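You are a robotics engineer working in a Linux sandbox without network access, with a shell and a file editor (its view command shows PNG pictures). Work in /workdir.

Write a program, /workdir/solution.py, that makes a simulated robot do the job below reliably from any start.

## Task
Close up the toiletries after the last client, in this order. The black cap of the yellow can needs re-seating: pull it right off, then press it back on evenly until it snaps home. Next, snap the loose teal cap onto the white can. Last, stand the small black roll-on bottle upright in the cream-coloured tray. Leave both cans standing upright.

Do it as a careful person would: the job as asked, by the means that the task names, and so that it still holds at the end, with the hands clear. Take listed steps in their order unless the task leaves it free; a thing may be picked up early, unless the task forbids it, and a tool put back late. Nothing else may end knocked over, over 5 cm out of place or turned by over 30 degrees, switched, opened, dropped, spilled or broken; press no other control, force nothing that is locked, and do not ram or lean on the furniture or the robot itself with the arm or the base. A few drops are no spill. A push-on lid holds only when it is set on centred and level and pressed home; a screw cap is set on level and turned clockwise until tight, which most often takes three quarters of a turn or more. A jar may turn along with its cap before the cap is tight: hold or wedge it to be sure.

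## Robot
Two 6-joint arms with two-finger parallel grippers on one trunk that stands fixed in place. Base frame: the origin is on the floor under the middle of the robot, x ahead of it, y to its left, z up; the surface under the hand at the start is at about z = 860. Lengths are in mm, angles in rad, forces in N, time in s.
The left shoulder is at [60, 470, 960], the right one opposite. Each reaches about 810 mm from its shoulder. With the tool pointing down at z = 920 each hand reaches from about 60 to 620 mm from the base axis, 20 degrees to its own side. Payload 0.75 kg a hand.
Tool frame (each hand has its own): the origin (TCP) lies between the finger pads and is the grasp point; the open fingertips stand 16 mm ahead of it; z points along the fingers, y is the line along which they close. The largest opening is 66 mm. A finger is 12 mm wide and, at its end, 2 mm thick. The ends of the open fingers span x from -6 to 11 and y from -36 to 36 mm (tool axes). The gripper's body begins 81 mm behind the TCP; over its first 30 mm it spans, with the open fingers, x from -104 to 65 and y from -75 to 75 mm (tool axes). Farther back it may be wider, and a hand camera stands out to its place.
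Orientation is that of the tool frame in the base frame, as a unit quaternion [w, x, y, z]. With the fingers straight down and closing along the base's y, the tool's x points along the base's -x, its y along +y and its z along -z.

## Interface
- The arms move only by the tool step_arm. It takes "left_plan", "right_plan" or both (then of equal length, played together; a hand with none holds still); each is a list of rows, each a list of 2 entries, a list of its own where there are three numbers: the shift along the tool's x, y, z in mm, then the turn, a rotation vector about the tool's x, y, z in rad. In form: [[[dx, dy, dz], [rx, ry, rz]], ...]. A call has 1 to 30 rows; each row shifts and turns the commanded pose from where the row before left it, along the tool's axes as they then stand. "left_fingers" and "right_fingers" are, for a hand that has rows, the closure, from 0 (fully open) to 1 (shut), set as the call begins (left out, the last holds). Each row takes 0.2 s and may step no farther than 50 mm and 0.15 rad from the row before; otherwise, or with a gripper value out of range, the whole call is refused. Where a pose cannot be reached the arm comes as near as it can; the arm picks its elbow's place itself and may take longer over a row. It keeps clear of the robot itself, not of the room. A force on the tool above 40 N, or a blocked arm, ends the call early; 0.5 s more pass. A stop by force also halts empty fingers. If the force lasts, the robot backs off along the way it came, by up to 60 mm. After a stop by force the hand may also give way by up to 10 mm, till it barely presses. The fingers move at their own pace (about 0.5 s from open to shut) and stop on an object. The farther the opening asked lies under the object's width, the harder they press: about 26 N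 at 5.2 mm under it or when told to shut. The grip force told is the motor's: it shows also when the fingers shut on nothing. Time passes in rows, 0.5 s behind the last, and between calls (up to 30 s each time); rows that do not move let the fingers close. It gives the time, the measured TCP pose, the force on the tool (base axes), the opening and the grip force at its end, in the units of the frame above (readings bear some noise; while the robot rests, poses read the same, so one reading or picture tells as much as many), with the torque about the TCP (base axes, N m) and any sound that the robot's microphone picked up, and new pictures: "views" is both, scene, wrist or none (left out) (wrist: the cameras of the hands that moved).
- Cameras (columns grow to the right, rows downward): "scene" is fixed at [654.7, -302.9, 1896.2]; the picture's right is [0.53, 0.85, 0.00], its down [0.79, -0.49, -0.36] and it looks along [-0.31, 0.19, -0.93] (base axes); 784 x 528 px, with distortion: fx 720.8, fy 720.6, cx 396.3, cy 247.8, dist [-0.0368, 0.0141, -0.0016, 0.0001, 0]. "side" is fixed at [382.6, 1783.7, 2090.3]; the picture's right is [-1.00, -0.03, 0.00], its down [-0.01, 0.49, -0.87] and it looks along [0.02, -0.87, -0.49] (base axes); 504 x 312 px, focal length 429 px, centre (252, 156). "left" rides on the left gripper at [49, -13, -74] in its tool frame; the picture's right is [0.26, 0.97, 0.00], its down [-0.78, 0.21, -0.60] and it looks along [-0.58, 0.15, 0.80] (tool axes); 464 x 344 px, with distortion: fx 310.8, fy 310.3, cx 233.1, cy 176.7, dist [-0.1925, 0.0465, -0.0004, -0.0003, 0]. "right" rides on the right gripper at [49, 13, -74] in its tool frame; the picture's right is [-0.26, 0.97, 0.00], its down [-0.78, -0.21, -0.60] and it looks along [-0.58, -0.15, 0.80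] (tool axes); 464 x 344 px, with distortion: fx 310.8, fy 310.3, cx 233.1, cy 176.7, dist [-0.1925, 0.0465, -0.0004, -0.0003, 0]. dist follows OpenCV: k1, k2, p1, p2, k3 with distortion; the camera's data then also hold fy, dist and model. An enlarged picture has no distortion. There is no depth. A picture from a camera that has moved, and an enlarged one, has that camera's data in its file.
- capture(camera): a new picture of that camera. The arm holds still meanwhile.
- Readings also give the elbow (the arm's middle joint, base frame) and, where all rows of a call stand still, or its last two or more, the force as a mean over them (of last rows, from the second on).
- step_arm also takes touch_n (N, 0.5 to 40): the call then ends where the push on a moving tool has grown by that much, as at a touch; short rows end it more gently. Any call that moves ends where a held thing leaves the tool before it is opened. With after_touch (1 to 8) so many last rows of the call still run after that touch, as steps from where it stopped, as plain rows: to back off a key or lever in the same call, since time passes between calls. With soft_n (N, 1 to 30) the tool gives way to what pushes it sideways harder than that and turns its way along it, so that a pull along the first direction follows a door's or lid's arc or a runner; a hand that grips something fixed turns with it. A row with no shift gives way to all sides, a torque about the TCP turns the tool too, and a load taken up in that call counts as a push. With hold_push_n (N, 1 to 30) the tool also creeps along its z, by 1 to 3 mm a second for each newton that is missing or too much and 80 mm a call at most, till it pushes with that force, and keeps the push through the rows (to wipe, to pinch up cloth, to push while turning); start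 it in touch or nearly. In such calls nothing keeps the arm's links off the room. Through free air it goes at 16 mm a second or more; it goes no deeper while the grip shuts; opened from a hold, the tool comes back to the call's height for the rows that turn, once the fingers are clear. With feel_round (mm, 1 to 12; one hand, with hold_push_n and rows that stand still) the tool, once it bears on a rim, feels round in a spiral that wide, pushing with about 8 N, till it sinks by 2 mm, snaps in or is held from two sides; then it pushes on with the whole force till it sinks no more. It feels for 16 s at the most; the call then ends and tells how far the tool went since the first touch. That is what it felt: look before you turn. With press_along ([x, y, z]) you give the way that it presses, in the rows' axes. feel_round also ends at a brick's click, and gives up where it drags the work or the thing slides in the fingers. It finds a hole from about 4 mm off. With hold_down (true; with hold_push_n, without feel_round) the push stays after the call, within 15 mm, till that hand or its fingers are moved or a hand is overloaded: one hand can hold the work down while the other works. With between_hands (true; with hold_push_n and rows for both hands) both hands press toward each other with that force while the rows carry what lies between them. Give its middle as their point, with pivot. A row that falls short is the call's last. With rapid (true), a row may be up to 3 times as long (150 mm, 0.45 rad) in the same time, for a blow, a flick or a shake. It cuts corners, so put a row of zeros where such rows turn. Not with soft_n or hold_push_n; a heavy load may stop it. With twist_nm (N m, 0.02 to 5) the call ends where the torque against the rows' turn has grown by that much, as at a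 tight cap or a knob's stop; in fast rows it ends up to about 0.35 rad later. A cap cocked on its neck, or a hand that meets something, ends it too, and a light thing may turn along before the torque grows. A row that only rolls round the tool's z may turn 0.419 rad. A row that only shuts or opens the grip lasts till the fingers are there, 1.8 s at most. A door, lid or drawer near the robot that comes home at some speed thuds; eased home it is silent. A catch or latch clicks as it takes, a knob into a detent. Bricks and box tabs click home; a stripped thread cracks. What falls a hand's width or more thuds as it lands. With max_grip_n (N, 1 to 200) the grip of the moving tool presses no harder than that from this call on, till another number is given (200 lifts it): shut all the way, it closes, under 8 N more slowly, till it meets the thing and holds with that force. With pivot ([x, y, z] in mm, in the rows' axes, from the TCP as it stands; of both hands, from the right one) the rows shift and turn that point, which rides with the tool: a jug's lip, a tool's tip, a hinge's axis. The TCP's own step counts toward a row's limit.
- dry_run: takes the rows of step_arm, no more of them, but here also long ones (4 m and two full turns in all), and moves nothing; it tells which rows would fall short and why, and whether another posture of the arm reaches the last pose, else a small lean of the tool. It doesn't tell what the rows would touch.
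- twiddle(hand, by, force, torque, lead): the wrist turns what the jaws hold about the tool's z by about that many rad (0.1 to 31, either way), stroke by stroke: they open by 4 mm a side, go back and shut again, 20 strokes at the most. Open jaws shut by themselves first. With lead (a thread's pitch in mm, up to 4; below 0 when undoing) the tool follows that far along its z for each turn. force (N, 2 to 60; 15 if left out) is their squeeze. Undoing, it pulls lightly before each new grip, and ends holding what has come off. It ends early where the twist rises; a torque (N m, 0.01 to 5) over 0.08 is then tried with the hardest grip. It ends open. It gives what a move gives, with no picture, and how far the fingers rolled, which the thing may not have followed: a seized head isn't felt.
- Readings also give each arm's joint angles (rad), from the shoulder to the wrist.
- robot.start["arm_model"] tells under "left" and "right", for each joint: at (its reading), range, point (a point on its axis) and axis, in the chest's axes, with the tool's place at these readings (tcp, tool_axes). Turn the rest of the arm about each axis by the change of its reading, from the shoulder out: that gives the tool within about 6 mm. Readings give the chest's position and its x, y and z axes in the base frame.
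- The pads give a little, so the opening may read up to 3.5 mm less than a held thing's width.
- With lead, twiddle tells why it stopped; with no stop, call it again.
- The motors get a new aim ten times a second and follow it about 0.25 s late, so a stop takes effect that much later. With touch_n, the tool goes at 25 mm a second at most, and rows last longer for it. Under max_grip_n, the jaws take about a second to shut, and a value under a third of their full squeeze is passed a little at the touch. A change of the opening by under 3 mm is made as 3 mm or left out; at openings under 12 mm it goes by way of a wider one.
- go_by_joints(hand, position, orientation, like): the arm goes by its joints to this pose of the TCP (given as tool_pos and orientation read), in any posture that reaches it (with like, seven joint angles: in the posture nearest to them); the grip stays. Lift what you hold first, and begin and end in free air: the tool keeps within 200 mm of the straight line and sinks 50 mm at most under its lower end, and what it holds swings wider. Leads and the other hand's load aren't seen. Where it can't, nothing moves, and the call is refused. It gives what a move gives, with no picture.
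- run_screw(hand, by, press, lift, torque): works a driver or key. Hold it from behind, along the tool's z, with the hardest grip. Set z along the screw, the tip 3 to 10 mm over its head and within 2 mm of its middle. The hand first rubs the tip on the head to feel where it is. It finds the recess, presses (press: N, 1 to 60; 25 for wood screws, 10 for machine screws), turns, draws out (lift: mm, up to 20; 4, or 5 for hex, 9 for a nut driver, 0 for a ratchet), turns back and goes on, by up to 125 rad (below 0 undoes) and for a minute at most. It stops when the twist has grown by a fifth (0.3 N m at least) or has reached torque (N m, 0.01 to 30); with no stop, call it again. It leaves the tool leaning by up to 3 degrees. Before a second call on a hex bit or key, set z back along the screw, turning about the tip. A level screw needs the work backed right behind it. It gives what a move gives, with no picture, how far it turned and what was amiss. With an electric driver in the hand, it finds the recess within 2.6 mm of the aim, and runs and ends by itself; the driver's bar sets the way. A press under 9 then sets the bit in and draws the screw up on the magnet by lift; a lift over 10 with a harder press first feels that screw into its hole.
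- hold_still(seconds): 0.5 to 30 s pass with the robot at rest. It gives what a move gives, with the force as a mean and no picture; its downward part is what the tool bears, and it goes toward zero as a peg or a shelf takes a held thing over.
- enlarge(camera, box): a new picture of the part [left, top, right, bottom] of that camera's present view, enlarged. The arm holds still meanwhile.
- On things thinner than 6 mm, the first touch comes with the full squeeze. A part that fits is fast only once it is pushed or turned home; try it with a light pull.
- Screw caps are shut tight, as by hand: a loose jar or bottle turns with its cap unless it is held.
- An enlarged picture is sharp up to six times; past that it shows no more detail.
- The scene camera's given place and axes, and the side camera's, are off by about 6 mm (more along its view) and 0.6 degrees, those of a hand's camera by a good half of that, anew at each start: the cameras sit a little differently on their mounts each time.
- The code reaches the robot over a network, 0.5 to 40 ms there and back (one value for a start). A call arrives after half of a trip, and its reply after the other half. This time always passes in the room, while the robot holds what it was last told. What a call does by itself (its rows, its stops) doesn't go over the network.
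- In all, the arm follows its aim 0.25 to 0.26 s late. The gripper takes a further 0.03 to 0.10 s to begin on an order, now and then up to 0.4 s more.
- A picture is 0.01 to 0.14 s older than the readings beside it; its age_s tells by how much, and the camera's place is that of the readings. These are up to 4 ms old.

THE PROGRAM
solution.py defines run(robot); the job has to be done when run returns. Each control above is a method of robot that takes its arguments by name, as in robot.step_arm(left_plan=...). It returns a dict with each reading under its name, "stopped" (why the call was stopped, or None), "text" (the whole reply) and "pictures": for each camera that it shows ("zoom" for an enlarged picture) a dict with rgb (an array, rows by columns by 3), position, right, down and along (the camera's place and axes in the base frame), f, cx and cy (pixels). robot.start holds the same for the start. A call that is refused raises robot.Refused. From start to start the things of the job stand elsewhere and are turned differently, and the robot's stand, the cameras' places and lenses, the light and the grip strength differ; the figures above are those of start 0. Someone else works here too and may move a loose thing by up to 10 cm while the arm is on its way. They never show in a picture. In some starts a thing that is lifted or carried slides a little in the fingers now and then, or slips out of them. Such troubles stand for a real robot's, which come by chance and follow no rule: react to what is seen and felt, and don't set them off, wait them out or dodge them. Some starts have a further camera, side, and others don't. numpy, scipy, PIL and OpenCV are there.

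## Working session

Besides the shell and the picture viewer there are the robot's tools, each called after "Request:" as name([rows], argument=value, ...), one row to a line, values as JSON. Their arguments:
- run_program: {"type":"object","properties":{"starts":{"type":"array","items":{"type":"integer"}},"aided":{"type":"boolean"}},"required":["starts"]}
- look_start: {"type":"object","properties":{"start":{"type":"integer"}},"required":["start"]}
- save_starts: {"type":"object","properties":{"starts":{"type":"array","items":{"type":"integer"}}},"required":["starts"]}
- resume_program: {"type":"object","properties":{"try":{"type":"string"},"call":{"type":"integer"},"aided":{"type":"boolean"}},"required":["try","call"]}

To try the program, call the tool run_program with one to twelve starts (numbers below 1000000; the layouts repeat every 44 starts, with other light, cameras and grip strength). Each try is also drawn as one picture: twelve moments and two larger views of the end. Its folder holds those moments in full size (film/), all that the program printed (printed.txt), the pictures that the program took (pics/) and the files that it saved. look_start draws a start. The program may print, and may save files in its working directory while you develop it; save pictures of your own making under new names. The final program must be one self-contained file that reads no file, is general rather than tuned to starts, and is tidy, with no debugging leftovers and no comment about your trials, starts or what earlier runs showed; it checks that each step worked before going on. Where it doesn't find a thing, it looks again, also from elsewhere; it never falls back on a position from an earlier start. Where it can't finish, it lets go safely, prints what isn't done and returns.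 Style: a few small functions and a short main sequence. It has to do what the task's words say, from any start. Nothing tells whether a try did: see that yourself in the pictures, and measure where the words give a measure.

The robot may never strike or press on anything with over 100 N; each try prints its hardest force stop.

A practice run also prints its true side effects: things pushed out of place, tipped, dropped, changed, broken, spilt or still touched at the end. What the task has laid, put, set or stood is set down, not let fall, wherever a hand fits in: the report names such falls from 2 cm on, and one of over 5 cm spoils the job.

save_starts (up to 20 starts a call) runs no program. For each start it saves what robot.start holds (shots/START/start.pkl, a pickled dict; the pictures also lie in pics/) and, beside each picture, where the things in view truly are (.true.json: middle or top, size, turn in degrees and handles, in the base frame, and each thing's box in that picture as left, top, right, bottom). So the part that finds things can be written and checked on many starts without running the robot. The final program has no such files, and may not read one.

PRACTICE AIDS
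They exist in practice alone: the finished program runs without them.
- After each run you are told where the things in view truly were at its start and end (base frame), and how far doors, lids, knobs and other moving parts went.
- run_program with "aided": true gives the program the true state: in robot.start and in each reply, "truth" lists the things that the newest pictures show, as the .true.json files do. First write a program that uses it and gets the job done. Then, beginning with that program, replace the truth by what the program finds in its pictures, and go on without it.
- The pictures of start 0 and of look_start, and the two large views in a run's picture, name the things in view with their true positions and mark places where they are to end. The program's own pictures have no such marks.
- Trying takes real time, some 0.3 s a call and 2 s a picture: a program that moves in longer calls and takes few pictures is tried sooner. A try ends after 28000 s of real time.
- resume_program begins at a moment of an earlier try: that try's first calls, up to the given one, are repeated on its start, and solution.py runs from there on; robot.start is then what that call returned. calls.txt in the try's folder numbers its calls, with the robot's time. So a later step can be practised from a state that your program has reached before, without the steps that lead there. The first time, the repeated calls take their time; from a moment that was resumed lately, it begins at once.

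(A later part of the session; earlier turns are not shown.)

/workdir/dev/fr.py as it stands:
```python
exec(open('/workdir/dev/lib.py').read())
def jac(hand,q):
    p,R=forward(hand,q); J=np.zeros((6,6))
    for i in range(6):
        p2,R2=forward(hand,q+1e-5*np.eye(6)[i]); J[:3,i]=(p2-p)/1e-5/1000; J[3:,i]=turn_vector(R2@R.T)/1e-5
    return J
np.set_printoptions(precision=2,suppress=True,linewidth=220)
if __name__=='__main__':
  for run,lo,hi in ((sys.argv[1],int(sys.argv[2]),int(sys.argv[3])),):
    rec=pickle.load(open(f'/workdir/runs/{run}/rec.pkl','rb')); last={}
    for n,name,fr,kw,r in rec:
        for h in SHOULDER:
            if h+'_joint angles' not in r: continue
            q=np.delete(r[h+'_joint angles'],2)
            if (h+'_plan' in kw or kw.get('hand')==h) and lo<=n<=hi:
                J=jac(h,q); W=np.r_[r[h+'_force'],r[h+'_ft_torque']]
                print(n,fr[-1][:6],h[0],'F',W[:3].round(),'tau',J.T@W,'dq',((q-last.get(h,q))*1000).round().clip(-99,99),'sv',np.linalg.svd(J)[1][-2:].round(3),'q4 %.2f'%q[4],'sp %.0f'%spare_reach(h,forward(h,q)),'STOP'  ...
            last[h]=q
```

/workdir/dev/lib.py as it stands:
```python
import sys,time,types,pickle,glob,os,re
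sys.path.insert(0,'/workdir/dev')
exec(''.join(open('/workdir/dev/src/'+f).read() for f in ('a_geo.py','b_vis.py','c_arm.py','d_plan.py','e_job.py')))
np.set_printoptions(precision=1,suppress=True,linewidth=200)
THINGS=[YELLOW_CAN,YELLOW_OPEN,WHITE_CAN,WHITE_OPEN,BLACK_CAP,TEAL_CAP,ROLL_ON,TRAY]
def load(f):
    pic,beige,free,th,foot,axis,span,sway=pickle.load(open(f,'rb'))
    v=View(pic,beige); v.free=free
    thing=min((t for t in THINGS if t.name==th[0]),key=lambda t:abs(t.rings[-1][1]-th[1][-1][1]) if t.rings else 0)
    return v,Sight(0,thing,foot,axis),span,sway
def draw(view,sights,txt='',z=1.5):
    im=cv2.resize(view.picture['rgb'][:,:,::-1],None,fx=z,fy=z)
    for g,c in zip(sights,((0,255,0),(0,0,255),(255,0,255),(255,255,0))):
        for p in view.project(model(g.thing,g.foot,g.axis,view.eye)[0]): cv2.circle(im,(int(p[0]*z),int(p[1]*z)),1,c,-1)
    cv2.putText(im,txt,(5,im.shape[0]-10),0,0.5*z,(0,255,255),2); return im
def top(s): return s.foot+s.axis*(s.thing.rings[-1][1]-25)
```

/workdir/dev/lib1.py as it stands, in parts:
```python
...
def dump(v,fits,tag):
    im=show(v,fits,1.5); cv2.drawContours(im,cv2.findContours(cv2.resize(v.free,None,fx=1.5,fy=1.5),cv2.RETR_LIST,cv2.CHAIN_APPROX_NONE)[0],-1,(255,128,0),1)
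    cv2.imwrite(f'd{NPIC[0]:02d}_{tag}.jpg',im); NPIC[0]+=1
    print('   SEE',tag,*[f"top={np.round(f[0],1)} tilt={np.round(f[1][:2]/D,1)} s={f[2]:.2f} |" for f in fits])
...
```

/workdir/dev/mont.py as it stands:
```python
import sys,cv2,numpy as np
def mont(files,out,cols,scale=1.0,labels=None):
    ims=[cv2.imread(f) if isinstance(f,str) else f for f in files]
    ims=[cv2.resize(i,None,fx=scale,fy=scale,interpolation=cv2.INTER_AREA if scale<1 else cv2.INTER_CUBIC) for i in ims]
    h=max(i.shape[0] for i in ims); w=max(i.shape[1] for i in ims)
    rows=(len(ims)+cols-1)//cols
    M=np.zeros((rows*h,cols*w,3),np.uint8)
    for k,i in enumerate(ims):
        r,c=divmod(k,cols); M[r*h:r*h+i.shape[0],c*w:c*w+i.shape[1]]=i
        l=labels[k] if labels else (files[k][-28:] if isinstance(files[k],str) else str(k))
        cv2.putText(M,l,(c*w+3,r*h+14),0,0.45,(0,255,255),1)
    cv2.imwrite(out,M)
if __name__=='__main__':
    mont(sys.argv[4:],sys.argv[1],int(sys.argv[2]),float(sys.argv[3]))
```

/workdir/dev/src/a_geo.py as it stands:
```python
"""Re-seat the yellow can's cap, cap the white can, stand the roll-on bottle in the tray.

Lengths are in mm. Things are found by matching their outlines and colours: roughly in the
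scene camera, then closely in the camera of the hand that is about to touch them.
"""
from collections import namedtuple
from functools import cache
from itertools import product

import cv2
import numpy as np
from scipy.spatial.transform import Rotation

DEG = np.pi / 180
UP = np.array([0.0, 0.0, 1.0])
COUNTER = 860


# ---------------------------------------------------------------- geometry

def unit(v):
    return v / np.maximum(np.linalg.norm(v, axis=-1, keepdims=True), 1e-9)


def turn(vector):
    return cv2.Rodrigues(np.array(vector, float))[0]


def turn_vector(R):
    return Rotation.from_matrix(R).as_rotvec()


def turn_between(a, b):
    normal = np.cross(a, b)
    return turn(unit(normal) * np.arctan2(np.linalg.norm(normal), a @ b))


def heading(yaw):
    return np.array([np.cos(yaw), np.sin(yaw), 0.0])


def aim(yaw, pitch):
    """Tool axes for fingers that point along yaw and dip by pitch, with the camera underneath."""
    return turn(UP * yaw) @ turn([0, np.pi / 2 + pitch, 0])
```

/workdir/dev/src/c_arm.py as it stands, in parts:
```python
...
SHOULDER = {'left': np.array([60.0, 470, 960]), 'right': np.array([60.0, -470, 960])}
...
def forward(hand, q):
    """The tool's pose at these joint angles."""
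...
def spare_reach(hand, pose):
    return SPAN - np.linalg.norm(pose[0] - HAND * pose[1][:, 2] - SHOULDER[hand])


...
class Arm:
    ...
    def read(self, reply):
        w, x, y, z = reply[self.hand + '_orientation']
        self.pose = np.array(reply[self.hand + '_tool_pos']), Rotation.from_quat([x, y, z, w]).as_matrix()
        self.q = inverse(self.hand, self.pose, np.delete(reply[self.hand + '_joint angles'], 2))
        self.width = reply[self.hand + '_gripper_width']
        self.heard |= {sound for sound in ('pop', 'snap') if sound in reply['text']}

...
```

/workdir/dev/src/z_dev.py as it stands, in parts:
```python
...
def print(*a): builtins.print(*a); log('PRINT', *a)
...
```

```bash
cd /workdir; cat > dev/fr2.py <<'E'
exec(open('/workdir/dev/fr.py').read().split("if __name__")[0])
D=[]
for f in sorted(glob.glob('/workdir/runs/0*/rec.pkl')):
    rec=pickle.load(open(f,'rb')); last={}
    for n,name,fr,kw,r in rec:
        for h in SHOULDER:
            if h+'_joint angles' not in r: continue
            q=np.delete(r[h+'_joint angles'],2)
            if (h+'_plan' in kw or kw.get('hand')==h) and h in last:
                D.append(dict(run=f.split('/')[-2],n=n,h=h,q=q,dq=q-last[h],F=np.array(r[h+'_force']),T=np.array(r[h+'_ft_torque']),w=r[h+'_gripper_width'],fr=fr,stop=r['stopped'],name=name))
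            last[h]=q
pickle.dump(D,open('/workdir/dev/D.pkl','wb'))
free=[d for d in D if d['w']>65 and d['fr'][-1]=='glide' and not d['stop'] and (np.abs(d['dq'][[0,1,2,4]])>0.006).all()]
print(len(D),len(free))
from scipy.optimize import least_squares
for d in free:
    d['J']=jac(d['h'],d['q']); d['r']=np.linalg.norm((forward(d['h'],d['q'])[0]-SHOULDER[d['h']])[:2])/1000
def pred(p,d,mode):
    f=np.array([p[0],p[1]+p[2]*d['r'],p[3],p[4],p[5],0.0])*np.sign(d['dq'])*-1
    J=d['J']
    if mode==0: Jv=J[:3]; return np.linalg.solve(Jv@Jv.T+p[6]**2*np.eye(3),Jv@f)
    if mode==1: Jv=J[:3,:3]; return np.linalg.solve(Jv@Jv.T+p[6]**2*np.eye(3),Jv@f[:3])
    if mode==2: return np.linalg.solve(J@J.T+p[6]**2*np.eye(6),J@f)[:3]
for mode in range(3):
    s=least_squares(lambda p:np.concatenate([pred(p,d,mode)-d['F'] for d in free]),[.5,1,4,2,.2,.5,.03],loss='soft_l1')
    print(mode,s.x,np.sqrt((s.fun**2).mean()), np.sqrt(np.mean([d['F']**2 for d in free])))
E
python3 dev/fr2.py; grep -h -A3 "lift.*glide\|glide.*w=4[6-9]" runs/01[4-7]*/out.txt | head -0; python3 - <<'E'
exec(open('/workdir/dev/lib.py').read())
D=pickle.load(open('/workdir/dev/D.pkl','rb'))
for d in D:
    if 'lift' in d['fr'] and 44<d['w']<52:
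        p=forward(d['h'],d['q']); print(d['run'],d['n'],d['h'][0],'r %.0f'%np.linalg.norm((p[0]-SHOULDER[d['h']])[:2]),'sp %.0f'%spare_reach(d['h'],p),d['F'].round(),(d['dq']*1000).round())
E
```

```text
938 128
0 [ 0.36 -1.72  7.44  5.17 -0.8   2.07  0.16] 3.117855531461955 9.92533453466431
1 [ 0.17 -1.56  5.98  4.25  1.94  0.5   0.11] 2.5093742929585203 9.92533453466431
2 [ 0.36  0.48  3.44  2.2   0.03  0.35 -0.04] 1.4410499756527748 9.92533453466431
017_start10 14 r r 605 sp 189 [ -2.  -2. -12.] [  0. -38. -16.  -4.  63.   0.]
017_start10 55 r r 527 sp 266 [ -1.  -2. -13.] [  4. -57.  -7.  23.  67. -14.]
017_start12 15 r r 657 sp 140 [  0.   0. -11.] [  0. -31.  -8. -14.  44.  14.]
017_start12 52 r r 601 sp 197 [  1.   2. -13.] [ -2. -37. -15. -19.  49.  12.]
017_start13 15 r r 688 sp 44 [ -2.  -1. -10.] [  0. -25. -14. -38. -11.  54.]
017_start13 56 r r 609 sp 126 [ -1.   0. -12.] [  0. -37.  -5. -32.  12.  54.]
017_start17 14 l r 767 sp 38 [  5.  -6. -15.] [  0. -10.  -9.  -5.  42.   5.]
017_start17 16 l r 768 sp 36 [ 13. -14. -20.] [  0.  -2. -11.   2.  31.  -1.]
017_start17 18 l r 769 sp 35 [ 16. -17. -21.] [ -2.  -2. -15.   1.  40.   0.]
017_start17 20 l r 770 sp 33 [ 17. -18. -20.] [  0.  -2. -16.   0.  37.   1.]
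017_start17 22 l r 770 sp 32 [ 14. -16. -20.] [  0.  -1. -12.  -1.  28.  -3.]
017_start17 24 l r 770 sp 31 [ 8. -6.  1.] [ -3.   4. -29.  -4.  39.   7.]
017_start17 25 l r 771 sp 29 [ 4. -4.  1.] [  0.  -2. -26.  58.  37. -59.]
017_start17 26 l r 772 sp 27 [ 8. -7.  2.] [  0.   0. -21.  -6.  31.   7.]
017_start17 27 l r 772 sp 27 [ 9. -6.  2.] [ 0. -2. -2. -8. 12.  9.]
017_start17 28 l r 773 sp 25 [ 8. -7.  2.] [ -2.   0. -23.  -7.  28.   7.]
017_start17 29 l r 772 sp 24 [11. -8.  2.] [ -2.  -2.  -5. -16.  25.  17.]
017_start7 14 r r 645 sp 149 [ -2.  -1. -13.] [  1. -28. -16.  21.  51. -21.]
017_start7 52 r r 629 sp 164 [ -1.   1. -12.] [  4. -33. -20.  11.  57. -14.]
017_start9 14 r r 678 sp 115 [ -2.  -1. -11.] [  0. -32. -12. -11.  44.   9.]
017_start9 16 r r 678 sp 111 [ -2.   0. -12.] [ -2. -24. -20. -17.  47.  14.]
017_start9 51 r r 548 sp 246 [  1.  -1. -14.] [  0. -43. -16. -15.  53.  16.]
```

```bash
cd /workdir; python3 - <<'E'
exec(open('/workdir/dev/fr.py').read().split("if __name__")[0])
D=pickle.load(open('/workdir/dev/D.pkl','rb'))
for d in D:
    if (d['run']=='017_start17' and d['n']<24) or (d['run']=='017_start9' and 10<d['n']<24):
        J=jac(d['h'],d['q']); W=np.r_[d['F'],d['T']]
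        print(d['run'],d['n'],d['fr'][-1],d['F'],d['T'],np.linalg.solve(J,(J@J.T+.04**2*np.eye(6))@W))
rec=pickle.load(open('runs/017_start17/rec.pkl','rb'))
for n,name,fr,kw,r in rec:
    if n in (14,16,18,23): print(n,np.array(kw['left_plan']).reshape(-1,6)); print([l for l in r['text'].split('\n') if 'left' in l or 'right' not in l])
E
```

```text
017_start17 2 jump [  0.2 -11.5   8.9] [0.32 0.1  0.05] [-0.1   0.31 -3.67  0.03 -1.92  0.05]
017_start17 4 jump [-14.7  12.4  -2.6] [0.22 0.28 0.01] [ 1.12 -1.48  2.93  0.02  0.83  0.02]
017_start17 5 jump [ 2.  -2.8  5.1] [ 0.23  0.19 -0.02] [ 0.41 -3.03 -2.59 -0.08 -0.69 -0.03]
017_start17 7 glide [-15.2  16.4   2.9] [-0.16 -0.26  0.  ] [-0.37 -3.33  1.5  -0.02 -1.06 -0.06]
017_start17 9 glide [-19.9  18.1   2.5] [-0.26 -0.19  0.07] [ 1.15 -3.18  1.63 -0.04 -1.07  0.05]
017_start17 11 glide [-20.4  19.3   2.5] [-0.27 -0.2   0.06] [ 0.77 -3.18  1.5  -0.01 -1.1   0.06]
017_start17 12 fingers [-8.3  8.1  2. ] [-0.25 -0.12  0.05] [ 0.15 -2.18  0.01  0.08 -0.78  0.1 ]
017_start17 14 glide [  5.4  -5.8 -15.1] [-0.26 -0.21 -0.01] [ 0.16 11.57  6.17  0.04  2.68  0.03]
017_start17 16 glide [ 13.  -13.7 -19.5] [-0.21 -0.29 -0.01] [ 0.24 15.37  7.15 -0.04  3.52 -0.07]
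017_start17 18 glide [ 16.4 -17.3 -21. ] [-0.27 -0.2   0.04] [ 0.29 16.78  7.4   0.08  3.74  0.03]
017_start17 20 glide [ 17.  -17.9 -19.8] [-0.26 -0.22  0.02] [ 0.3  15.95  6.77  0.06  3.4   0.  ]
017_start17 22 glide [ 14.2 -16.2 -19.7] [-0.3 -0.2  0. ] [ 0.94 15.77  7.07  0.08  3.32  0.03]
017_start17 23 glide [-22.   20.   -0.6] [-0.22 -0.11  0.02] [ 1.37 -1.19  3.14 -0.01  0.1   0.12]
017_start9 11 glide [-16.6 -12.9   1.2] [ 0.23 -0.35  0.03] [ 0.02 -1.68  3.29 -0.05  0.25 -0.05]
017_start9 12 fingers [-9.  -5.5  3. ] [-0.04  0.13 -0.05] [ 0.75 -2.14  0.88  0.02  0.    0.04]
017_start9 14 glide [ -2.5  -0.6 -11. ] [ 0.34 -0.32 -0.05] [0.67 6.93 5.08 0.05 1.72 0.05]
017_start9 16 glide [ -1.8   0.5 -11.7] [ 0.32 -0.32 -0.01] [1.01 7.45 5.24 0.03 1.79 0.01]
017_start9 18 glide [13.8 11.3 -5.5] [-0.42  0.31  0.01] [-1.16  4.58 -1.26  0.15  1.03 -0.05]
017_start9 20 glide [4.8 2.1 5.4] [-0.37  0.3   0.03] [-1.09 -2.27 -2.95  0.17 -0.69 -0.03]
017_start9 21 glide [3.2 4.2 9.8] [-0.38  0.37 -0.03] [ 0.29 -4.68 -4.78 -0.02 -1.48  0.01]
017_start9 22 relax [-2.9 -4.8 -5.6] [ 0.11 -0.12  0.09] [-0.58  2.72  3.48  0.05  1.05 -0.02]
017_start9 23 jump [-10.6  15.1  -7.8] [0.35 0.17 0.03] [ 0.15  1.35  5.88 -0.03  3.8  -0.02]
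14 [[-27.12  -0.96  -0.63   0.    -0.03  -0.  ]
 [-27.12  -1.03   0.18   0.    -0.03  -0.  ]
 [ -9.02  -0.46   0.24   0.     0.    -0.  ]]
['clock: 31.1', 'left_tool_pos: [597.0, -77.4, 990.6]', 'left_orientation: [0.645, 0.257, 0.66, -0.286]', 'left_force: [5.4, -5.8, -15.1]', 'left_ft_torque: [-0.26, -0.21, -0.01]', 'left_gripper_width: 46.5', 'left_gripper_force: 32.2', 'left_joint angles: [0.798, 0.969, 0.0, 0.906, 0.028, -0.298, 0.017]', 'left_elbow: [256.1, 269.1, 1080.9]', "left joints allow a turn about the tool's z of: [2.967, -2.967]", 'chest position: [0.1, -0.1, 960.0]', 'chest axes: [[1.0, 0.0, 0.0], [0.0, 1.0, 0.0], [0.0, 0.0, 1.0]]']
16 [[-6.1  -0.41  0.15  0.    0.   -0.  ]
 [-9.02 -0.48  0.07  0.    0.   -0.  ]]
['clock: 32.9', 'left_tool_pos: [597.7, -77.8, 990.6]', 'left_orientation: [0.639, 0.259, 0.667, -0.283]', 'left_force: [13.0, -13.7, -19.5]', 'left_ft_torque: [-0.21, -0.29, -0.01]', 'left_gripper_width: 46.5', 'left_gripper_force: 32.1', 'left_joint angles: [0.798, 0.967, 0.0, 0.895, 0.03, -0.267, 0.016]', 'left_elbow: [256.1, 269.1, 1080.9]', "left joints allow a turn about the tool's z of: [2.967, -2.967]", 'chest position: [0.1, -0.1, 960.0]', 'chest axes: [[1.0, 0.0, 0.0], [0.0, 1.0, 0.0], [0.0, 0.0, 1.0]]']
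18 [[ 0.24  0.04  0.4  -0.    0.01 -0.  ]
 [-9.02 -0.47 -0.15  0.    0.   -0.  ]]
['clock: 34.8', 'left_tool_pos: [598.6, -78.7, 992.0]', 'left_orientation: [0.632, 0.262, 0.673, -0.281]', 'left_force: [16.4, -17.3, -21.0]', 'left_ft_torque: [-0.27, -0.2, 0.04]', 'left_gripper_width: 46.5', 'left_gripper_force: 31.9', 'left_joint angles: [0.796, 0.965, 0.0, 0.88, 0.031, -0.227, 0.016]', 'left_elbow: [255.9, 269.1, 1081.8]', "left joints allow a turn about the tool's z of: [2.967, -3.142]", 'chest position: [0.1, -0.1, 960.0]', 'chest axes: [[1.0, 0.0, 0.0], [0.0, 1.0, 0.0], [0.0, 0.0, 1.0]]']
23 [[ 16.76 -10.17 -10.41   0.01  -0.01  -0.  ]
 [ -3.38  -9.02 -10.97   0.01  -0.03  -0.  ]
 [ -3.74  -9.16 -10.75   0.01  -0.03  -0.  ]]
['clock: 39.1', 'left_tool_pos: [595.6, -80.3, 999.1]', 'left_orientation: [0.622, 0.269, 0.682, -0.275]', 'left_force: [-22.0, 20.0, -0.6]', 'left_ft_torque: [-0.22, -0.11, 0.02]', 'left_gripper_width: 46.5', 'left_gripper_force: 31.8', 'left_joint angles: [0.801, 0.944, 0.0, 0.874, 0.051, -0.175, -0.009]', 'left_elbow: [252.9, 270.0, 1086.9]', "left joints allow a turn about the tool's z of: [3.142, -3.142]", 'chest position: [0.1, -0.1, 960.0]', 'chest axes: [[1.0, 0.0, -0.0001], [0.0, 1.0, 0.0], [0.0001, 0.0, 1.0]]', 'stops so far: 1, the hardest at 40 N', 'stopped in row 2 (left hand): the force on the tool passed its limit at 40 N (the readings are from after the stop); the commanded pose is now the measured one']
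```

View /workdir/runs/017_start17/film.png

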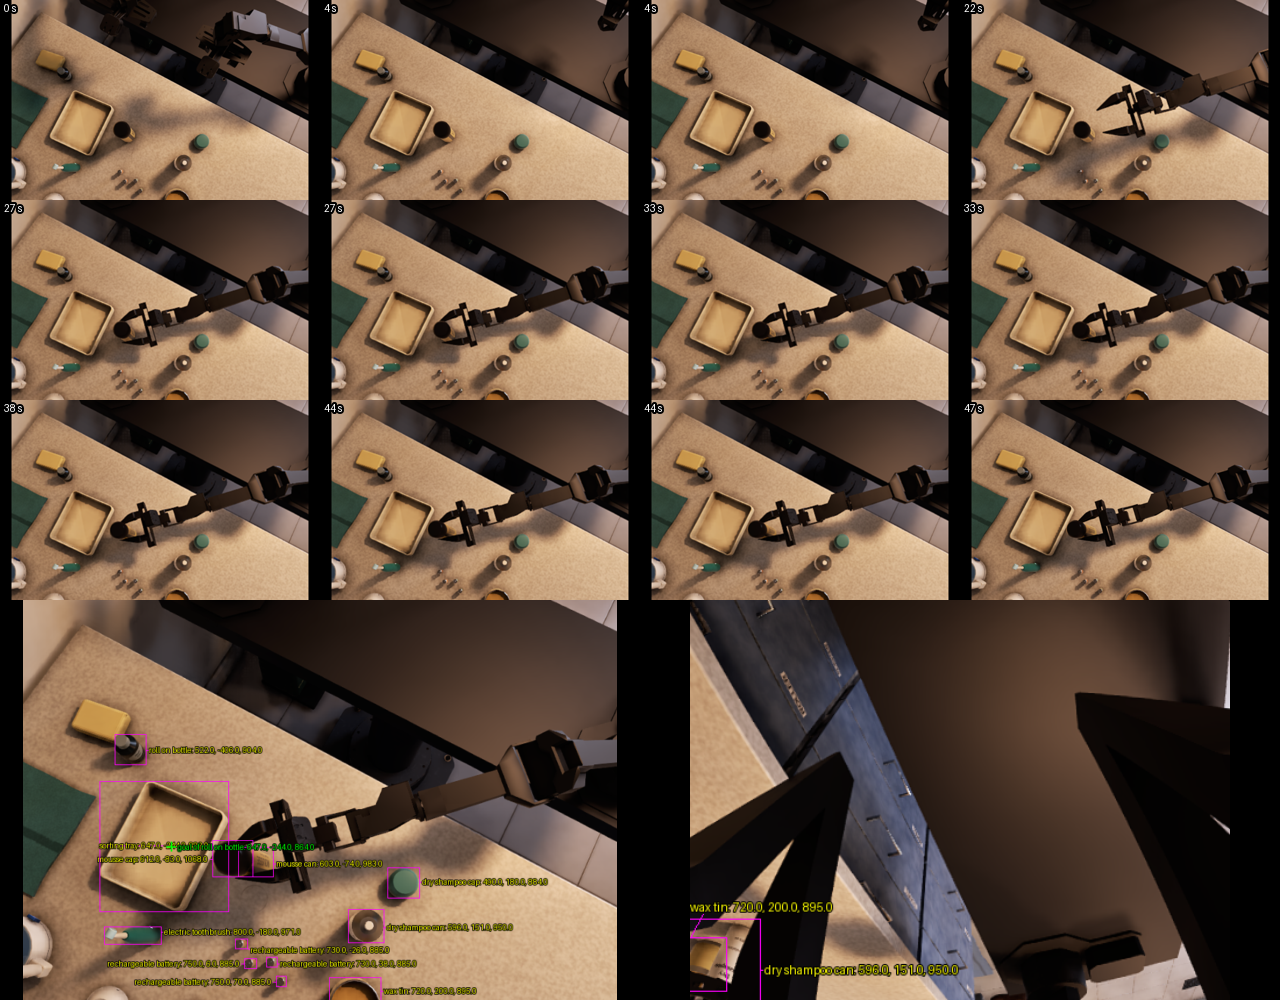

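```bash
cd /workdir; python3 - <<'E'
exec(open('/workdir/dev/lib.py').read())
D=pickle.load(open('/workdir/dev/D.pkl','rb'))
S=np.array([(spare_reach(d['h'],forward(d['h'],d['q'])),np.linalg.norm(d['F']),bool(d['stop'])) for d in D if d['fr'][-1] in('glide','jump')])
for lo,hi in zip([-10,5,10,15,20,30,40,50,70,100,150],[5,10,15,20,30,40,50,70,100,150,400]):
    m=(S[:,0]>=lo)&(S[:,0]<hi)
    if m.any(): print(lo,hi,m.sum(),'max F %.0f'%S[m,1].max(),'p90 %.0f'%np.percentile(S[m,1],90),'stops',S[m,2].sum())
for d in D:
    if np.linalg.norm(d['F'])>29 and d['run']!='017_start7': print(d['run'],d['n'],d['fr'],d['F'],'%.0f'%spare_reach(d['h'],forward(d['h'],d['q'])))
E
grep -h PLAN runs/017*/out.txt | uniq
```

```text
-10 5 5 max F 20 p90 20 stops 0.0
5 10 6 max F 35 p90 34 stops 6.0
10 15 6 max F 36 p90 36 stops 0.0
15 20 7 max F 34 p90 34 stops 0.0
20 30 9 max F 34 p90 34 stops 5.0
30 40 19 max F 32 p90 31 stops 2.0
40 50 23 max F 33 p90 32 stops 0.0
50 70 63 max F 31 p90 28 stops 0.0
70 100 90 max F 26 p90 25 stops 0.0
100 150 165 max F 23 p90 20 stops 0.0
150 400 296 max F 35 p90 16 stops 0.0
017_start10 35 ['pull_off', '_g', 'glide'] [-15.2  24.4 -11.2] 32
017_start10 37 ['seat', '_g', 'glide'] [ 16.3 -27.3   7. ] 43
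017_start10 48 ['reseat', 'seat', 'press'] [ 14.8 -24.7  27.4] 57
017_start10 92 ['fit', '_g', 'glide'] [-19.5  19.8 -12. ] 40
017_start11 40 ['reseat', 'seat', 'press'] [12.3 14.3 23. ] 116
017_start11 41 ['reseat', 'seat', 'press'] [15.4 13.2 24.5] 116
017_start11 42 ['reseat', 'seat', 'press'] [10.7  9.9 25.6] 116
017_start12 2 ['travel', '_j', 'jump'] [ 14.2 -26.9  18.5] 14
017_start12 34 ['pull_off', '_g', 'glide'] [-18.3  22.4 -10.5] 32
017_start12 36 ['seat', '_g', 'glide'] [ 18.8 -24.8   8.8] 40
017_start12 41 ['settle', '_g', 'glide'] [ 17.7 -23.3   5.7] 54
017_start12 50 ['travel', '_j', 'jump'] [-15.2  20.8 -13.4] 50
017_start12 89 ['fit', '_g', 'glide'] [-23.8  21.  -13.5] 25
017_start12 91 ['seat', '_g', 'glide'] [ 23.6 -21.5   7.1] 42
017_start15 29 ['seat', '_g', 'glide'] [25.4 14.1  6.7] 50
017_start15 109 ['touch_down', '_g', 'glide'] [ 5.   0.3 34.9] 246
017_start16 112 ['touch_down', '_g', 'glide'] [ 2.1  1.8 31.8] 270
017_start17 18 ['lift', '_g', 'glide'] [ 16.4 -17.3 -21. ] 35
017_start17 20 ['lift', '_g', 'glide'] [ 17.  -17.9 -19.8] 33
017_start17 22 ['lift', '_g', 'glide'] [ 14.2 -16.2 -19.7] 32
017_start17 23 ['shift_can', '_g', 'glide'] [-22.   20.   -0.6] 34
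017_start18 79 ['seat', '_g', 'glide'] [ 22.8 -18.9   4.7] 44
017_start18 109 ['travel', '_j', 'jump'] [-26.8 -10.7  -7.7] 25
017_start9 35 ['pull_off', '_g', 'glide'] [-15.2  22.7 -10. ] 36
017_start9 37 ['seat', '_g', 'glide'] [ 17.3 -25.5   7.7] 44
   PLAN hold (22.3 ((right h120/y40/p12 [-100.    0.    0.] 0.8 20) h24/y-57/p42))
   PLAN transfer (27.2 (left h25/y-62/p42 h25/y-44/p42))
   PLAN transfer (21.7 (right h38/y28/p90 h38/y81/p90))
   PLAN hold (29.0 ((left h100/y-51/p6 [0. 0. 0.] -0.9 20) h24/y41/p42))
   PLAN transfer (27.2 (left h25/y-56/p42 h25/y-38/p42))
   PLAN transfer (24.6 (right h38/y51/p80 h38/y33/p80))
   PLAN hold (22.6 ((right h100/y35/p12 [-120.   60.    0.] 0.8 20) h24/y-49/p42))
   PLAN transfer (23.2 (left h25/y-61/p38 h25/y-38/p38))
   PLAN transfer (21.8 (right h38/y-3/p80 h38/y63/p80))
   PLAN hold (23.4 ((right h100/y88/p18 [-80. -40.   0.] 1.6 20) h24/y-53/p42))
   PLAN transfer (23.3 (left h25/y-59/p48 h25/y-70/p48))
   PLAN transfer (25.4 (right h38/y30/p80 h38/y25/p80))
   PLAN hold (25.8 ((left h100/y-28/p12 [0. 0. 0.] -0.5 20) h24/y68/p42))
   PLAN transfer (27.2 (left h25/y-66/p42 h25/y-39/p42))
   PLAN transfer (20.9 (right h38/y-26/p90 h38/y-61/p90))
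   PLAN hold (27.2 ((left h100/y-36/p12 [0. 0. 0.] -0.6 20) h24/y63/p42))
   PLAN transfer (27.2 (left h25/y-60/p42 h25/y-47/p42))
   PLAN transfer (23.0 (right h38/y76/p80 h38/y46/p80))
   PLAN hold (21.3 ((left h120/y-45/p0 [-40.   0.   0.] -0.8 20) h24/y48/p42))
   PLAN hold (27.2 ((left h100/y-31/p12 [0. 0. 0.] -0.5 20) h24/y62/p42))
   PLAN transfer (16.0 (left h25/y-47/p34 h25/y-51/p34))
   PLAN transfer (24.4 (right h38/y12/p80 h38/y41/p80))
   PLAN hold (19.5 ((right h120/y31/p12 [-120.  120.    0.] 0.8 20) h24/y-48/p42))
   PLAN transfer (-14.0 (left h25/y-44/p30 h25/y-38/p30))
   PLAN transfer (-14.0 (left h25/y-45/p30 h25/y-38/p30))
   PLAN hold (18.4 ((right h120/y37/p12 [-160.  -20.    0.] 0.8 20) h24/y-56/p38))
   PLAN transfer (27.2 (left h25/y-58/p42 h25/y-44/p42))
   PLAN transfer (23.9 (right h38/y-17/p80 h38/y53/p80))
```

```bash
cd /workdir; for d in runs/017_* runs/016_*; do grep -B2 "touch_down.relax" $d/out.txt | grep glide | sed 's/.*w=\([0-9.]*\).*e=\(.*\)\] r=.*/\1 \2/' | awk '{printf "w%.0f e%s  ", $1, $NF}'; echo $d; done; for d in runs/017_*; do echo $d $(grep -c PRINT $d/out.txt) $(grep SEE $d/out.txt | awk '{print $3, $(NF>0?0:0)}' | grep -o "[a-z-]* [a-z]* s=0\.[0-4].\|roll-on s=0\.[0-4]." | tr '\n' ';'); done
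```

```text
w48 e1.2  w48 e12.5  w47 e-2.  w47 e12.6  w40 e-3.  w40 e10.6  runs/017_start10
w39 e-1.8  w39 e13.3  runs/017_start11
w48 e-1.7  w48 e7.5  w48 e-2.1  w48 e9.5  w39 e-5.1  w39 e11.6  runs/017_start12
w48 e-0.7  w48 e6.3  w48 e-5.3  w48 e9.5  w40 e-4.7  w40 e9.1  runs/017_start13
w39 e-0.3  w39 e10.6  runs/017_start15
w40 e-1.1  w40 e11.7  runs/017_start16
runs/017_start17
w40 e3.2  w40 e11.6  runs/017_start18
w48 e1.6  w48 e10.1  w48 e-0.  w48 e7.6  w57 e-2.6  w57 e9.9  w56 e-3.3  w56 e9.6  w56 e-3.7  w56 e9.5  w56 e-3.  w56 e10.  runs/017_start7
w48 e1.4  w48 e9.6  w48 e-3.6  w47 e12.4  w39 e-2.3  w40 e9.9  runs/017_start9
w47 e21.7  w47 e22.5  w48 e-1.9  w48 e9.5  w48 e0.2  w48 e10.  w40 e-3.2  w40 e9.5  runs/016_start0
runs/016_start1
w39 e-0.2  w39 e9.5  runs/016_start19
w48 e-0.3  w48 e10.  w48 e-1.6  w48 e5.8  w39 e-2.9  w39 e8.8  runs/016_start2
w40 e0.1  w40 e16.8  runs/016_start4
w46 e-1.9  w46 e11.3  w46 e-0.2  w46 e10.8  w40 e-4.8  w40 e10.5  runs/016_start5
w39 e-4.1  w39 e10.  runs/016_start6
w40 e7.7  w40 e25.4  runs/016_start8
runs/017_start10 1 black cap s=0.43;black cap s=0.48;teal cap s=0.42;teal cap s=0.40;teal cap s=0.39;teal cap s=0.44;teal cap s=0.40;teal cap s=0.40;roll-on s=0.46;
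runs/017_start11 1 black cap s=0.48;black cap s=0.38;teal cap s=0.46;teal cap s=0.38;teal cap s=0.42;teal cap s=0.49;teal cap s=0.47;white can s=0.00;teal cap s=0.48;
runs/017_start12 1 teal cap s=0.49;teal cap s=0.45;teal cap s=0.47;teal cap s=0.46;
runs/017_start13 1 black cap s=0.46;black cap s=0.49;yellow can s=0.47;teal cap s=0.40;teal cap s=0.45;roll-on s=0.49;
runs/017_start15 1 white can s=0.00;
runs/017_start16 1 black cap s=0.47;black cap s=0.49;yellow can s=0.48;black cap s=0.49;teal cap s=0.41;teal cap s=0.48;teal cap s=0.40;white can s=0.00;teal cap s=0.48;
runs/017_start17 7
runs/017_start18 1 black cap s=0.45;yellow can s=0.39;black cap s=0.45;teal cap s=0.44;roll-on s=0.42;
runs/017_start7 6 black cap s=0.46;teal cap s=0.37;teal cap s=0.42;teal cap s=0.41;teal cap s=0.44;teal cap s=0.39;teal cap s=0.41;teal cap s=0.42;teal cap s=0.32;teal cap s=0.39;teal cap s=0.42;
runs/017_start9 1 yellow can s=0.40;black cap s=0.44;black cap s=0.38;yellow can s=0.00;black cap s=0.40;teal cap s=0.37;teal cap s=0.34;teal cap s=0.35;teal cap s=0.41;roll-on s=0.47;
```

```bash
cd /workdir; for d in runs/017_* runs/016_*; do echo $d; grep "SEE.*roll-on" $d/out.txt | sed 's/.*SEE \(d[0-9]*\) roll-on s=\([0-9.]*\) top=.* d=\(\[.*\]\) tilt=\(.*\)/\1 \2 \3 \4/; s/  */ /g; s/\[ /[/g; s/ \]/]/g' | head -4 | tr '\n' '|'; echo; done | cut -c1-200
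```

```text
runs/017_start10
d42 0.68 [-0.7 11.4 0.4] [-2. -2.]|d43 0.62 [-1.3 -2.9 0.6] [-2.4 -1.8]|d44 0.55 [1.2 -0.6 -0.6] [-2.4 -1.8]|d45 0.58 [-0. 0.6 0.5] [-2.9 -1.4]|
runs/017_start11
d36 0.63 [-8.5 10.2 -5.1] [0. 0.7]|d37 0.57 [2.3 -2.3 2.8] [-0.2 0.8]|d38 0.62 [1.4 -3.1 1.6] [-0.2 0.8]|d39 0.57 [1. -0. 1.2] [0.4 1.7]|
runs/017_start12
d38 0.70 [-8.3 -6.1 1.7] [-2.3 -4.]|d39 0.63 [0.5 -2.7 2.] [-2.4 -3.5]|d40 0.61 [-0.5 1. -0.6] [-2.4 -3.5]|d41 0.54 [1.5 -2.6 0.8] [-1.9 -2.9]|
runs/017_start13
d41 0.65 [18.9 11.8 0.6] [-1.9 0.3]|d42 0.56 [-3.8 0.2 0.2] [-1.8 0.3]|d43 0.54 [-1. 0.9 0.2] [-1.8 0.3]|d44 0.49 [2.4 0.4 0.2] [-1.8 1.]|
runs/017_start15
d28 0.70 [-7.4 -4.8 -1.6] [0.6 1.8]|d29 0.69 [-1.6 1.7 0.9] [0.5 1.8]|d30 0.55 [-1.9 0.7 1.4] [0.5 1.9]|d31 0.59 [1.8 -0.8 -1.5] [0.7 2.2]|
runs/017_start16
d36 0.72 [-18.3 -3.6 -7.5] [0.3 2.2]|d37 0.64 [2.2 1.1 3.6] [0. 2.2]|d38 0.53 [1.7 0.2 2.5] [-0.1 2.3]|d39 0.57 [1.1 -1.1 1.5] [-0.6 3.2]|
runs/017_start17

runs/017_start18
d31 0.69 [0.2 10.6 -1.5] [-0.8 -2.4]|d32 0.61 [1.2 -5.8 1.4] [-0.9 -2.2]|d33 0.55 [-0.6 -2.9 1.2] [-0.9 -2.2]|d34 0.42 [-3.2 0.4 -0.] [-1.5 -1.8]|
runs/017_start7

runs/017_start9
d43 0.68 [-2.5 0.2 -4.] [0.4 0.1]|d44 0.62 [0.9 3.1 1.9] [0.2 -0.2]|d45 0.60 [-0.3 2.5 1.3] [0.2 -0.2]|d46 0.47 [1.6 -3.1 1.4] [0.6 0.4]|
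runs/016_start0
d50 0.63 [-7.3 5.2 -2.3] [-1.5 0.9]|d51 0.59 [-0.6 -1.6 1.4] [-1.6 0.9]|d52 0.52 [-0.6 -1.8 0.8] [-1.6 0.9]|d53 0.52 [1. 0.7 -0.7] [-0.7 1.8]|
runs/016_start1

runs/016_start19
d34 0.67 [7. 0. -7.1] [1.1 0.4]|d35 0.62 [-0.8 1.8 3.8] [1.2 0.4]|d36 0.50 [-0.8 0.8 5.8] [1.2 0.4]|d37 0.52 [1.5 -1.1 0.2] [2.4 0.7]|
runs/016_start2
d38 0.67 [-9.3 5.7 -1.1] [-0.6 2.]|d39 0.60 [-1. 0.4 1.4] [-0.9 1.9]|d40 0.55 [-0.7 0. 0.1] [-0.9 1.9]|d41 0.59 [2.2 -2. -1.2] [-1. 2.7]|
runs/016_start4
d33 0.71 [8.1 -7.3 1.1] [-1.7 -0.7]|d34 0.64 [-0.8 1.6 -0.2] [-1.7 -0.7]|d35 0.63 [-1.3 1.2 0.4] [-1.7 -0.7]|d36 0.62 [1.5 -0.6 -0.9] [-0.8 -0.3]|
runs/016_start5
d41 0.69 [1.5 14.2 -0.2] [-2.9 2.7]|d42 0.61 [-0.2 -0.2 2.3] [-2.9 2.6]|d43 0.58 [-1. -1.7 -0.3] [-2.9 2.6]|d44 0.47 [2.7 0.7 2.2] [-2.5 3.2]|
runs/016_start6
d36 0.66 [-7.8 19. -0.6] [-0.1 -3.4]|d37 0.56 [-0.5 -4.3 0.9] [-0.1 -3.3]|d38 0.50 [-1.2 -4.4 2.7] [-0.2 -3.2]|d39 0.37 [-1.9 -4.4 0.2] [-0.6 -3.]|
runs/016_start8
d32 0.67 [7.4 3.4 -2.6] [-0.2 0.7]|d33 0.62 [-2. 2.5 1.7] [-0.2 0.6]|d34 0.57 [-1.6 1.2 1.4] [-0.2 0.5]|d35 0.36 [-3.1 2.4 -0.] [-0.4 0.2]|
```

```bash
cd /workdir; dev/lg 017_start9 64 110 | cut -c1-130 | grep -v "jump"; python3 dev/mont.py /tmp/m.png 3 0.75 runs/017_start9/d{31,33,35,37}.jpg runs/016_start6/d{36,37,38,39}.jpg runs/017_start18/d34.jpg
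```

```text
 TRUE Bc(593,-57,z1011,t0)
 SEE d24 white can s=0.77 top=[469.8 74.3 1021.2] d=[-5.3 10.2 6.2] tilt=[1.7 2.3]
 67 glide t=111 l [436.9 106.1 1051.4] q5=0.50 F=[-12 9 -3] w=66.0 e=[-1.4 -0.6 -3.6] r=0.3
 SEE d25 white can s=0.73 top=[471.4 75 1021.2] d=[1.6 0.6 -0] tilt=[1.6 2.4]
 69 glide t=112 l [463.8 85.7 1044.4] q5=0.51 F=[-13 11 -5] w=66.0 e=[0.3 1.4 -0.6] r=0.2
 SEE d26 white can s=0.70 top=[471.7 74.8 1020.6] d=[0.3 -0.2 -0.6] tilt=[1.6 2.4]
 71 glide t=114 l [429.5 122.8 1094] q5=0.61 F=[12 -12 3] w=66.0 e=[1.6 -1 3.1] r=0.5
 SEE d27 teal cap s=0.75 top=[448.3 190 888.1] d=[5.2 18.5 5.6] tilt=[-0.6 1.4]
 75 glide t=119 l [424.9 230 900.8] q5=0.46 F=[-10 6 3] w=66.0 e=[0.5 1.8 -1.8] r=0.6
 SEE d28 teal cap s=0.78 top=[448.2 189.2 886.7] d=[-0.2 -0.8 -1.5] tilt=[-0.3 1.4]
 77 glide t=121 l [442.6 200.3 890.8] q5=0.42 F=[-10 8 2] w=66.0 e=[0.8 0.8 -0.4] r=0.5
 SEE d29 teal cap s=0.72 top=[445.9 189.3 886.5] d=[-2.2 0.1 -0.2] tilt=[-0.3 1.4]
 79 glide t=122 l [446.1 188.8 888.3] q5=0.41 F=[-12 7 3] w=66.0 e=[0.2 -0.5 -0.7] r=0.4
 80 take.fingers t=123 l [447.4 187.8 888.8] q5=0.41 F=[-6 3 4] w=54.0
 TRUE Tc(442,180,z861,t0)
 SEE d30 teal cap s=0.37 top=[443.7 191.1 886.1] d=[-2.2 1.8 -0.4] tilt=[-0.5 1.4]
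 SEE d31 teal cap s=0.73 top=[447.3 188.7 886.8] d=[1.4 -0.6 0.3] tilt=[0.2 1.4]
 82 glide t=125 l [446.4 186.6 907.3] q5=0.42 F=[-1 -0 -8] w=54.0 e=[-1 -1.2 0.5] r=0.5
 TRUE Tc(441,179,z878,t0)
 SEE d32 teal cap s=0.78 top=[446.3 187.5 905.4] d=[0 -0 0] tilt=[0.1 1.8]
 84 glide t=126 l [446.8 187.7 929] q5=0.42 F=[-1 0 -10] w=54.0 e=[0.4 1.1 0.2] r=0.3
 TRUE Tc(340,52,z1091,t3)
 SEE d33 teal cap s=0.34 top=[335 55.4 1120.9] d=[-1.6 1.4 1.7] tilt=[1.6 -0.7]
 SEE d34 teal cap s=0.80 top=[336.7 53.9 1119.2] d=[0.2 -0.1 -0] tilt=[1.8 -0.7]
 SEE d35 white can s=0.75 top=[464 68.9 1013.3] d=[-7.7 -5.8 -7.3] tilt=[1.8 2.3]
 88 glide t=133 l [472.4 74.6 1115.4] q5=0.75 F=[-14 12 -8] w=54.0 e=[0.1 -1.1 -2] r=0.2
 TRUE Tc(473,72,z1085,t1)
 SEE d36 teal cap s=0.35 top=[469.6 77.3 1115.7] d=[-2.6 2 2.2] tilt=[1.8 3.5]
 SEE d37 teal cap s=0.77 top=[472.2 75.4 1113.3] d=[-0 0.1 -0.1] tilt=[2.2 2.5]
 90 glide t=136 l [473.8 76.8 1081.1] q5=0.64 F=[1 -3 7] w=54.0 e=[0.3 0.3 -0.8] r=0.6
 91 glide t=136 l [473.1 76.5 1055] q5=0.54 F=[3 -2 6] w=54.0 e=[0.3 1 -3.9] r=0.2
 92 glide t=137 l [471.5 75.3 1057.2] q5=0.56 F=[-12 13 -6] w=54.0 e=[-1.3 -0.2 -1.7] r=0.4
 TRUE Tc(471,72,z1027,t1)
 SEE d38 teal cap s=0.77 top=[471.3 76.1 1055.2] d=[-0.1 -0.1 0] tilt=[1.6 2.3]
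 SEE d39 white can s=0.64 top=[471 73.7 1020.8] d=[-0.7 -1.1 0.2] tilt=[1.6 2.4]
 94 glide t=139 l [473.3 73.2 1051.4] q5=0.53 F=[2 -2 7] w=54.0 e=[1.3 -0.9 1.3] r=0.4
 TRUE Tc(473,70,z1021,t0)
 SEE d40 teal cap s=0.41 top=[471.8 75.7 1049] d=[-1.3 1.7 -0.4] tilt=[1.2 2.9]
 SEE d41 teal cap s=0.77 top=[473.1 74 1049.4] d=[-0 0 0] tilt=[1.1 2.7]
 SEE d42 white can s=0.67 top=[471.4 73.7 1020.2] d=[0.4 -0 -0.6] tilt=[1.6 2.4]
 96 glide t=141 l [473.3 73.4 1042.7] q5=0.51 F=[5 -1 8] w=54.0 e=[1.1 -0.3 1.2] r=0.2
 97 seat.press t=142 l [473 73.9 1042.2] q5=0.52 F=[-0 1 6] w=53.8
 98 seat.press t=142 l [472.3 73.8 1041.7] q5=0.52 F=[10 -7 15] w=53.8
 99 seat.press t=144 l [471.3 74.9 1041.7] q5=0.53 F=[2 -3 16] w=53.8
100 seat.press t=144 l [470.9 75.1 1041.1] q5=0.53 F=[3 -3 20] w=53.8 heard: snap
101 press.relax t=145 l [470.8 75.2 1041.5] q5=0.53 F=[-4 4 -5] w=53.8
102 release.relax t=146 l [470.6 75.3 1041.5] q5=0.53 F=[-4 5 -5] w=53.8
103 release.fingers t=148 l [470.3 75.4 1041.9] q5=0.54 F=[-4 5 -6] w=65.8
104 glide t=149 l [433.7 112.3 1092.3] q5=0.65 F=[12 -14 2] w=65.8 e=[-1 -0.5 3.1] r=0.2
 TRUE W(473,70,z860,t0) Tc(473,70,z1011,t0)
 SURVEY tray [391 -257] 0.68 | yellow can* [595 -62] 0.64 | white can* [475 64] 0.47 | roll-on [318 -550] 0.39 |
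 PLAN transfer (23.9 (right h38/y-17/p80 h38/y53/p80))
 SEE d43 roll-on s=0.68 top=[315.1 -549.6 919] d=[-2.5 0.2 -4] tilt=[0.4 0.1]
```

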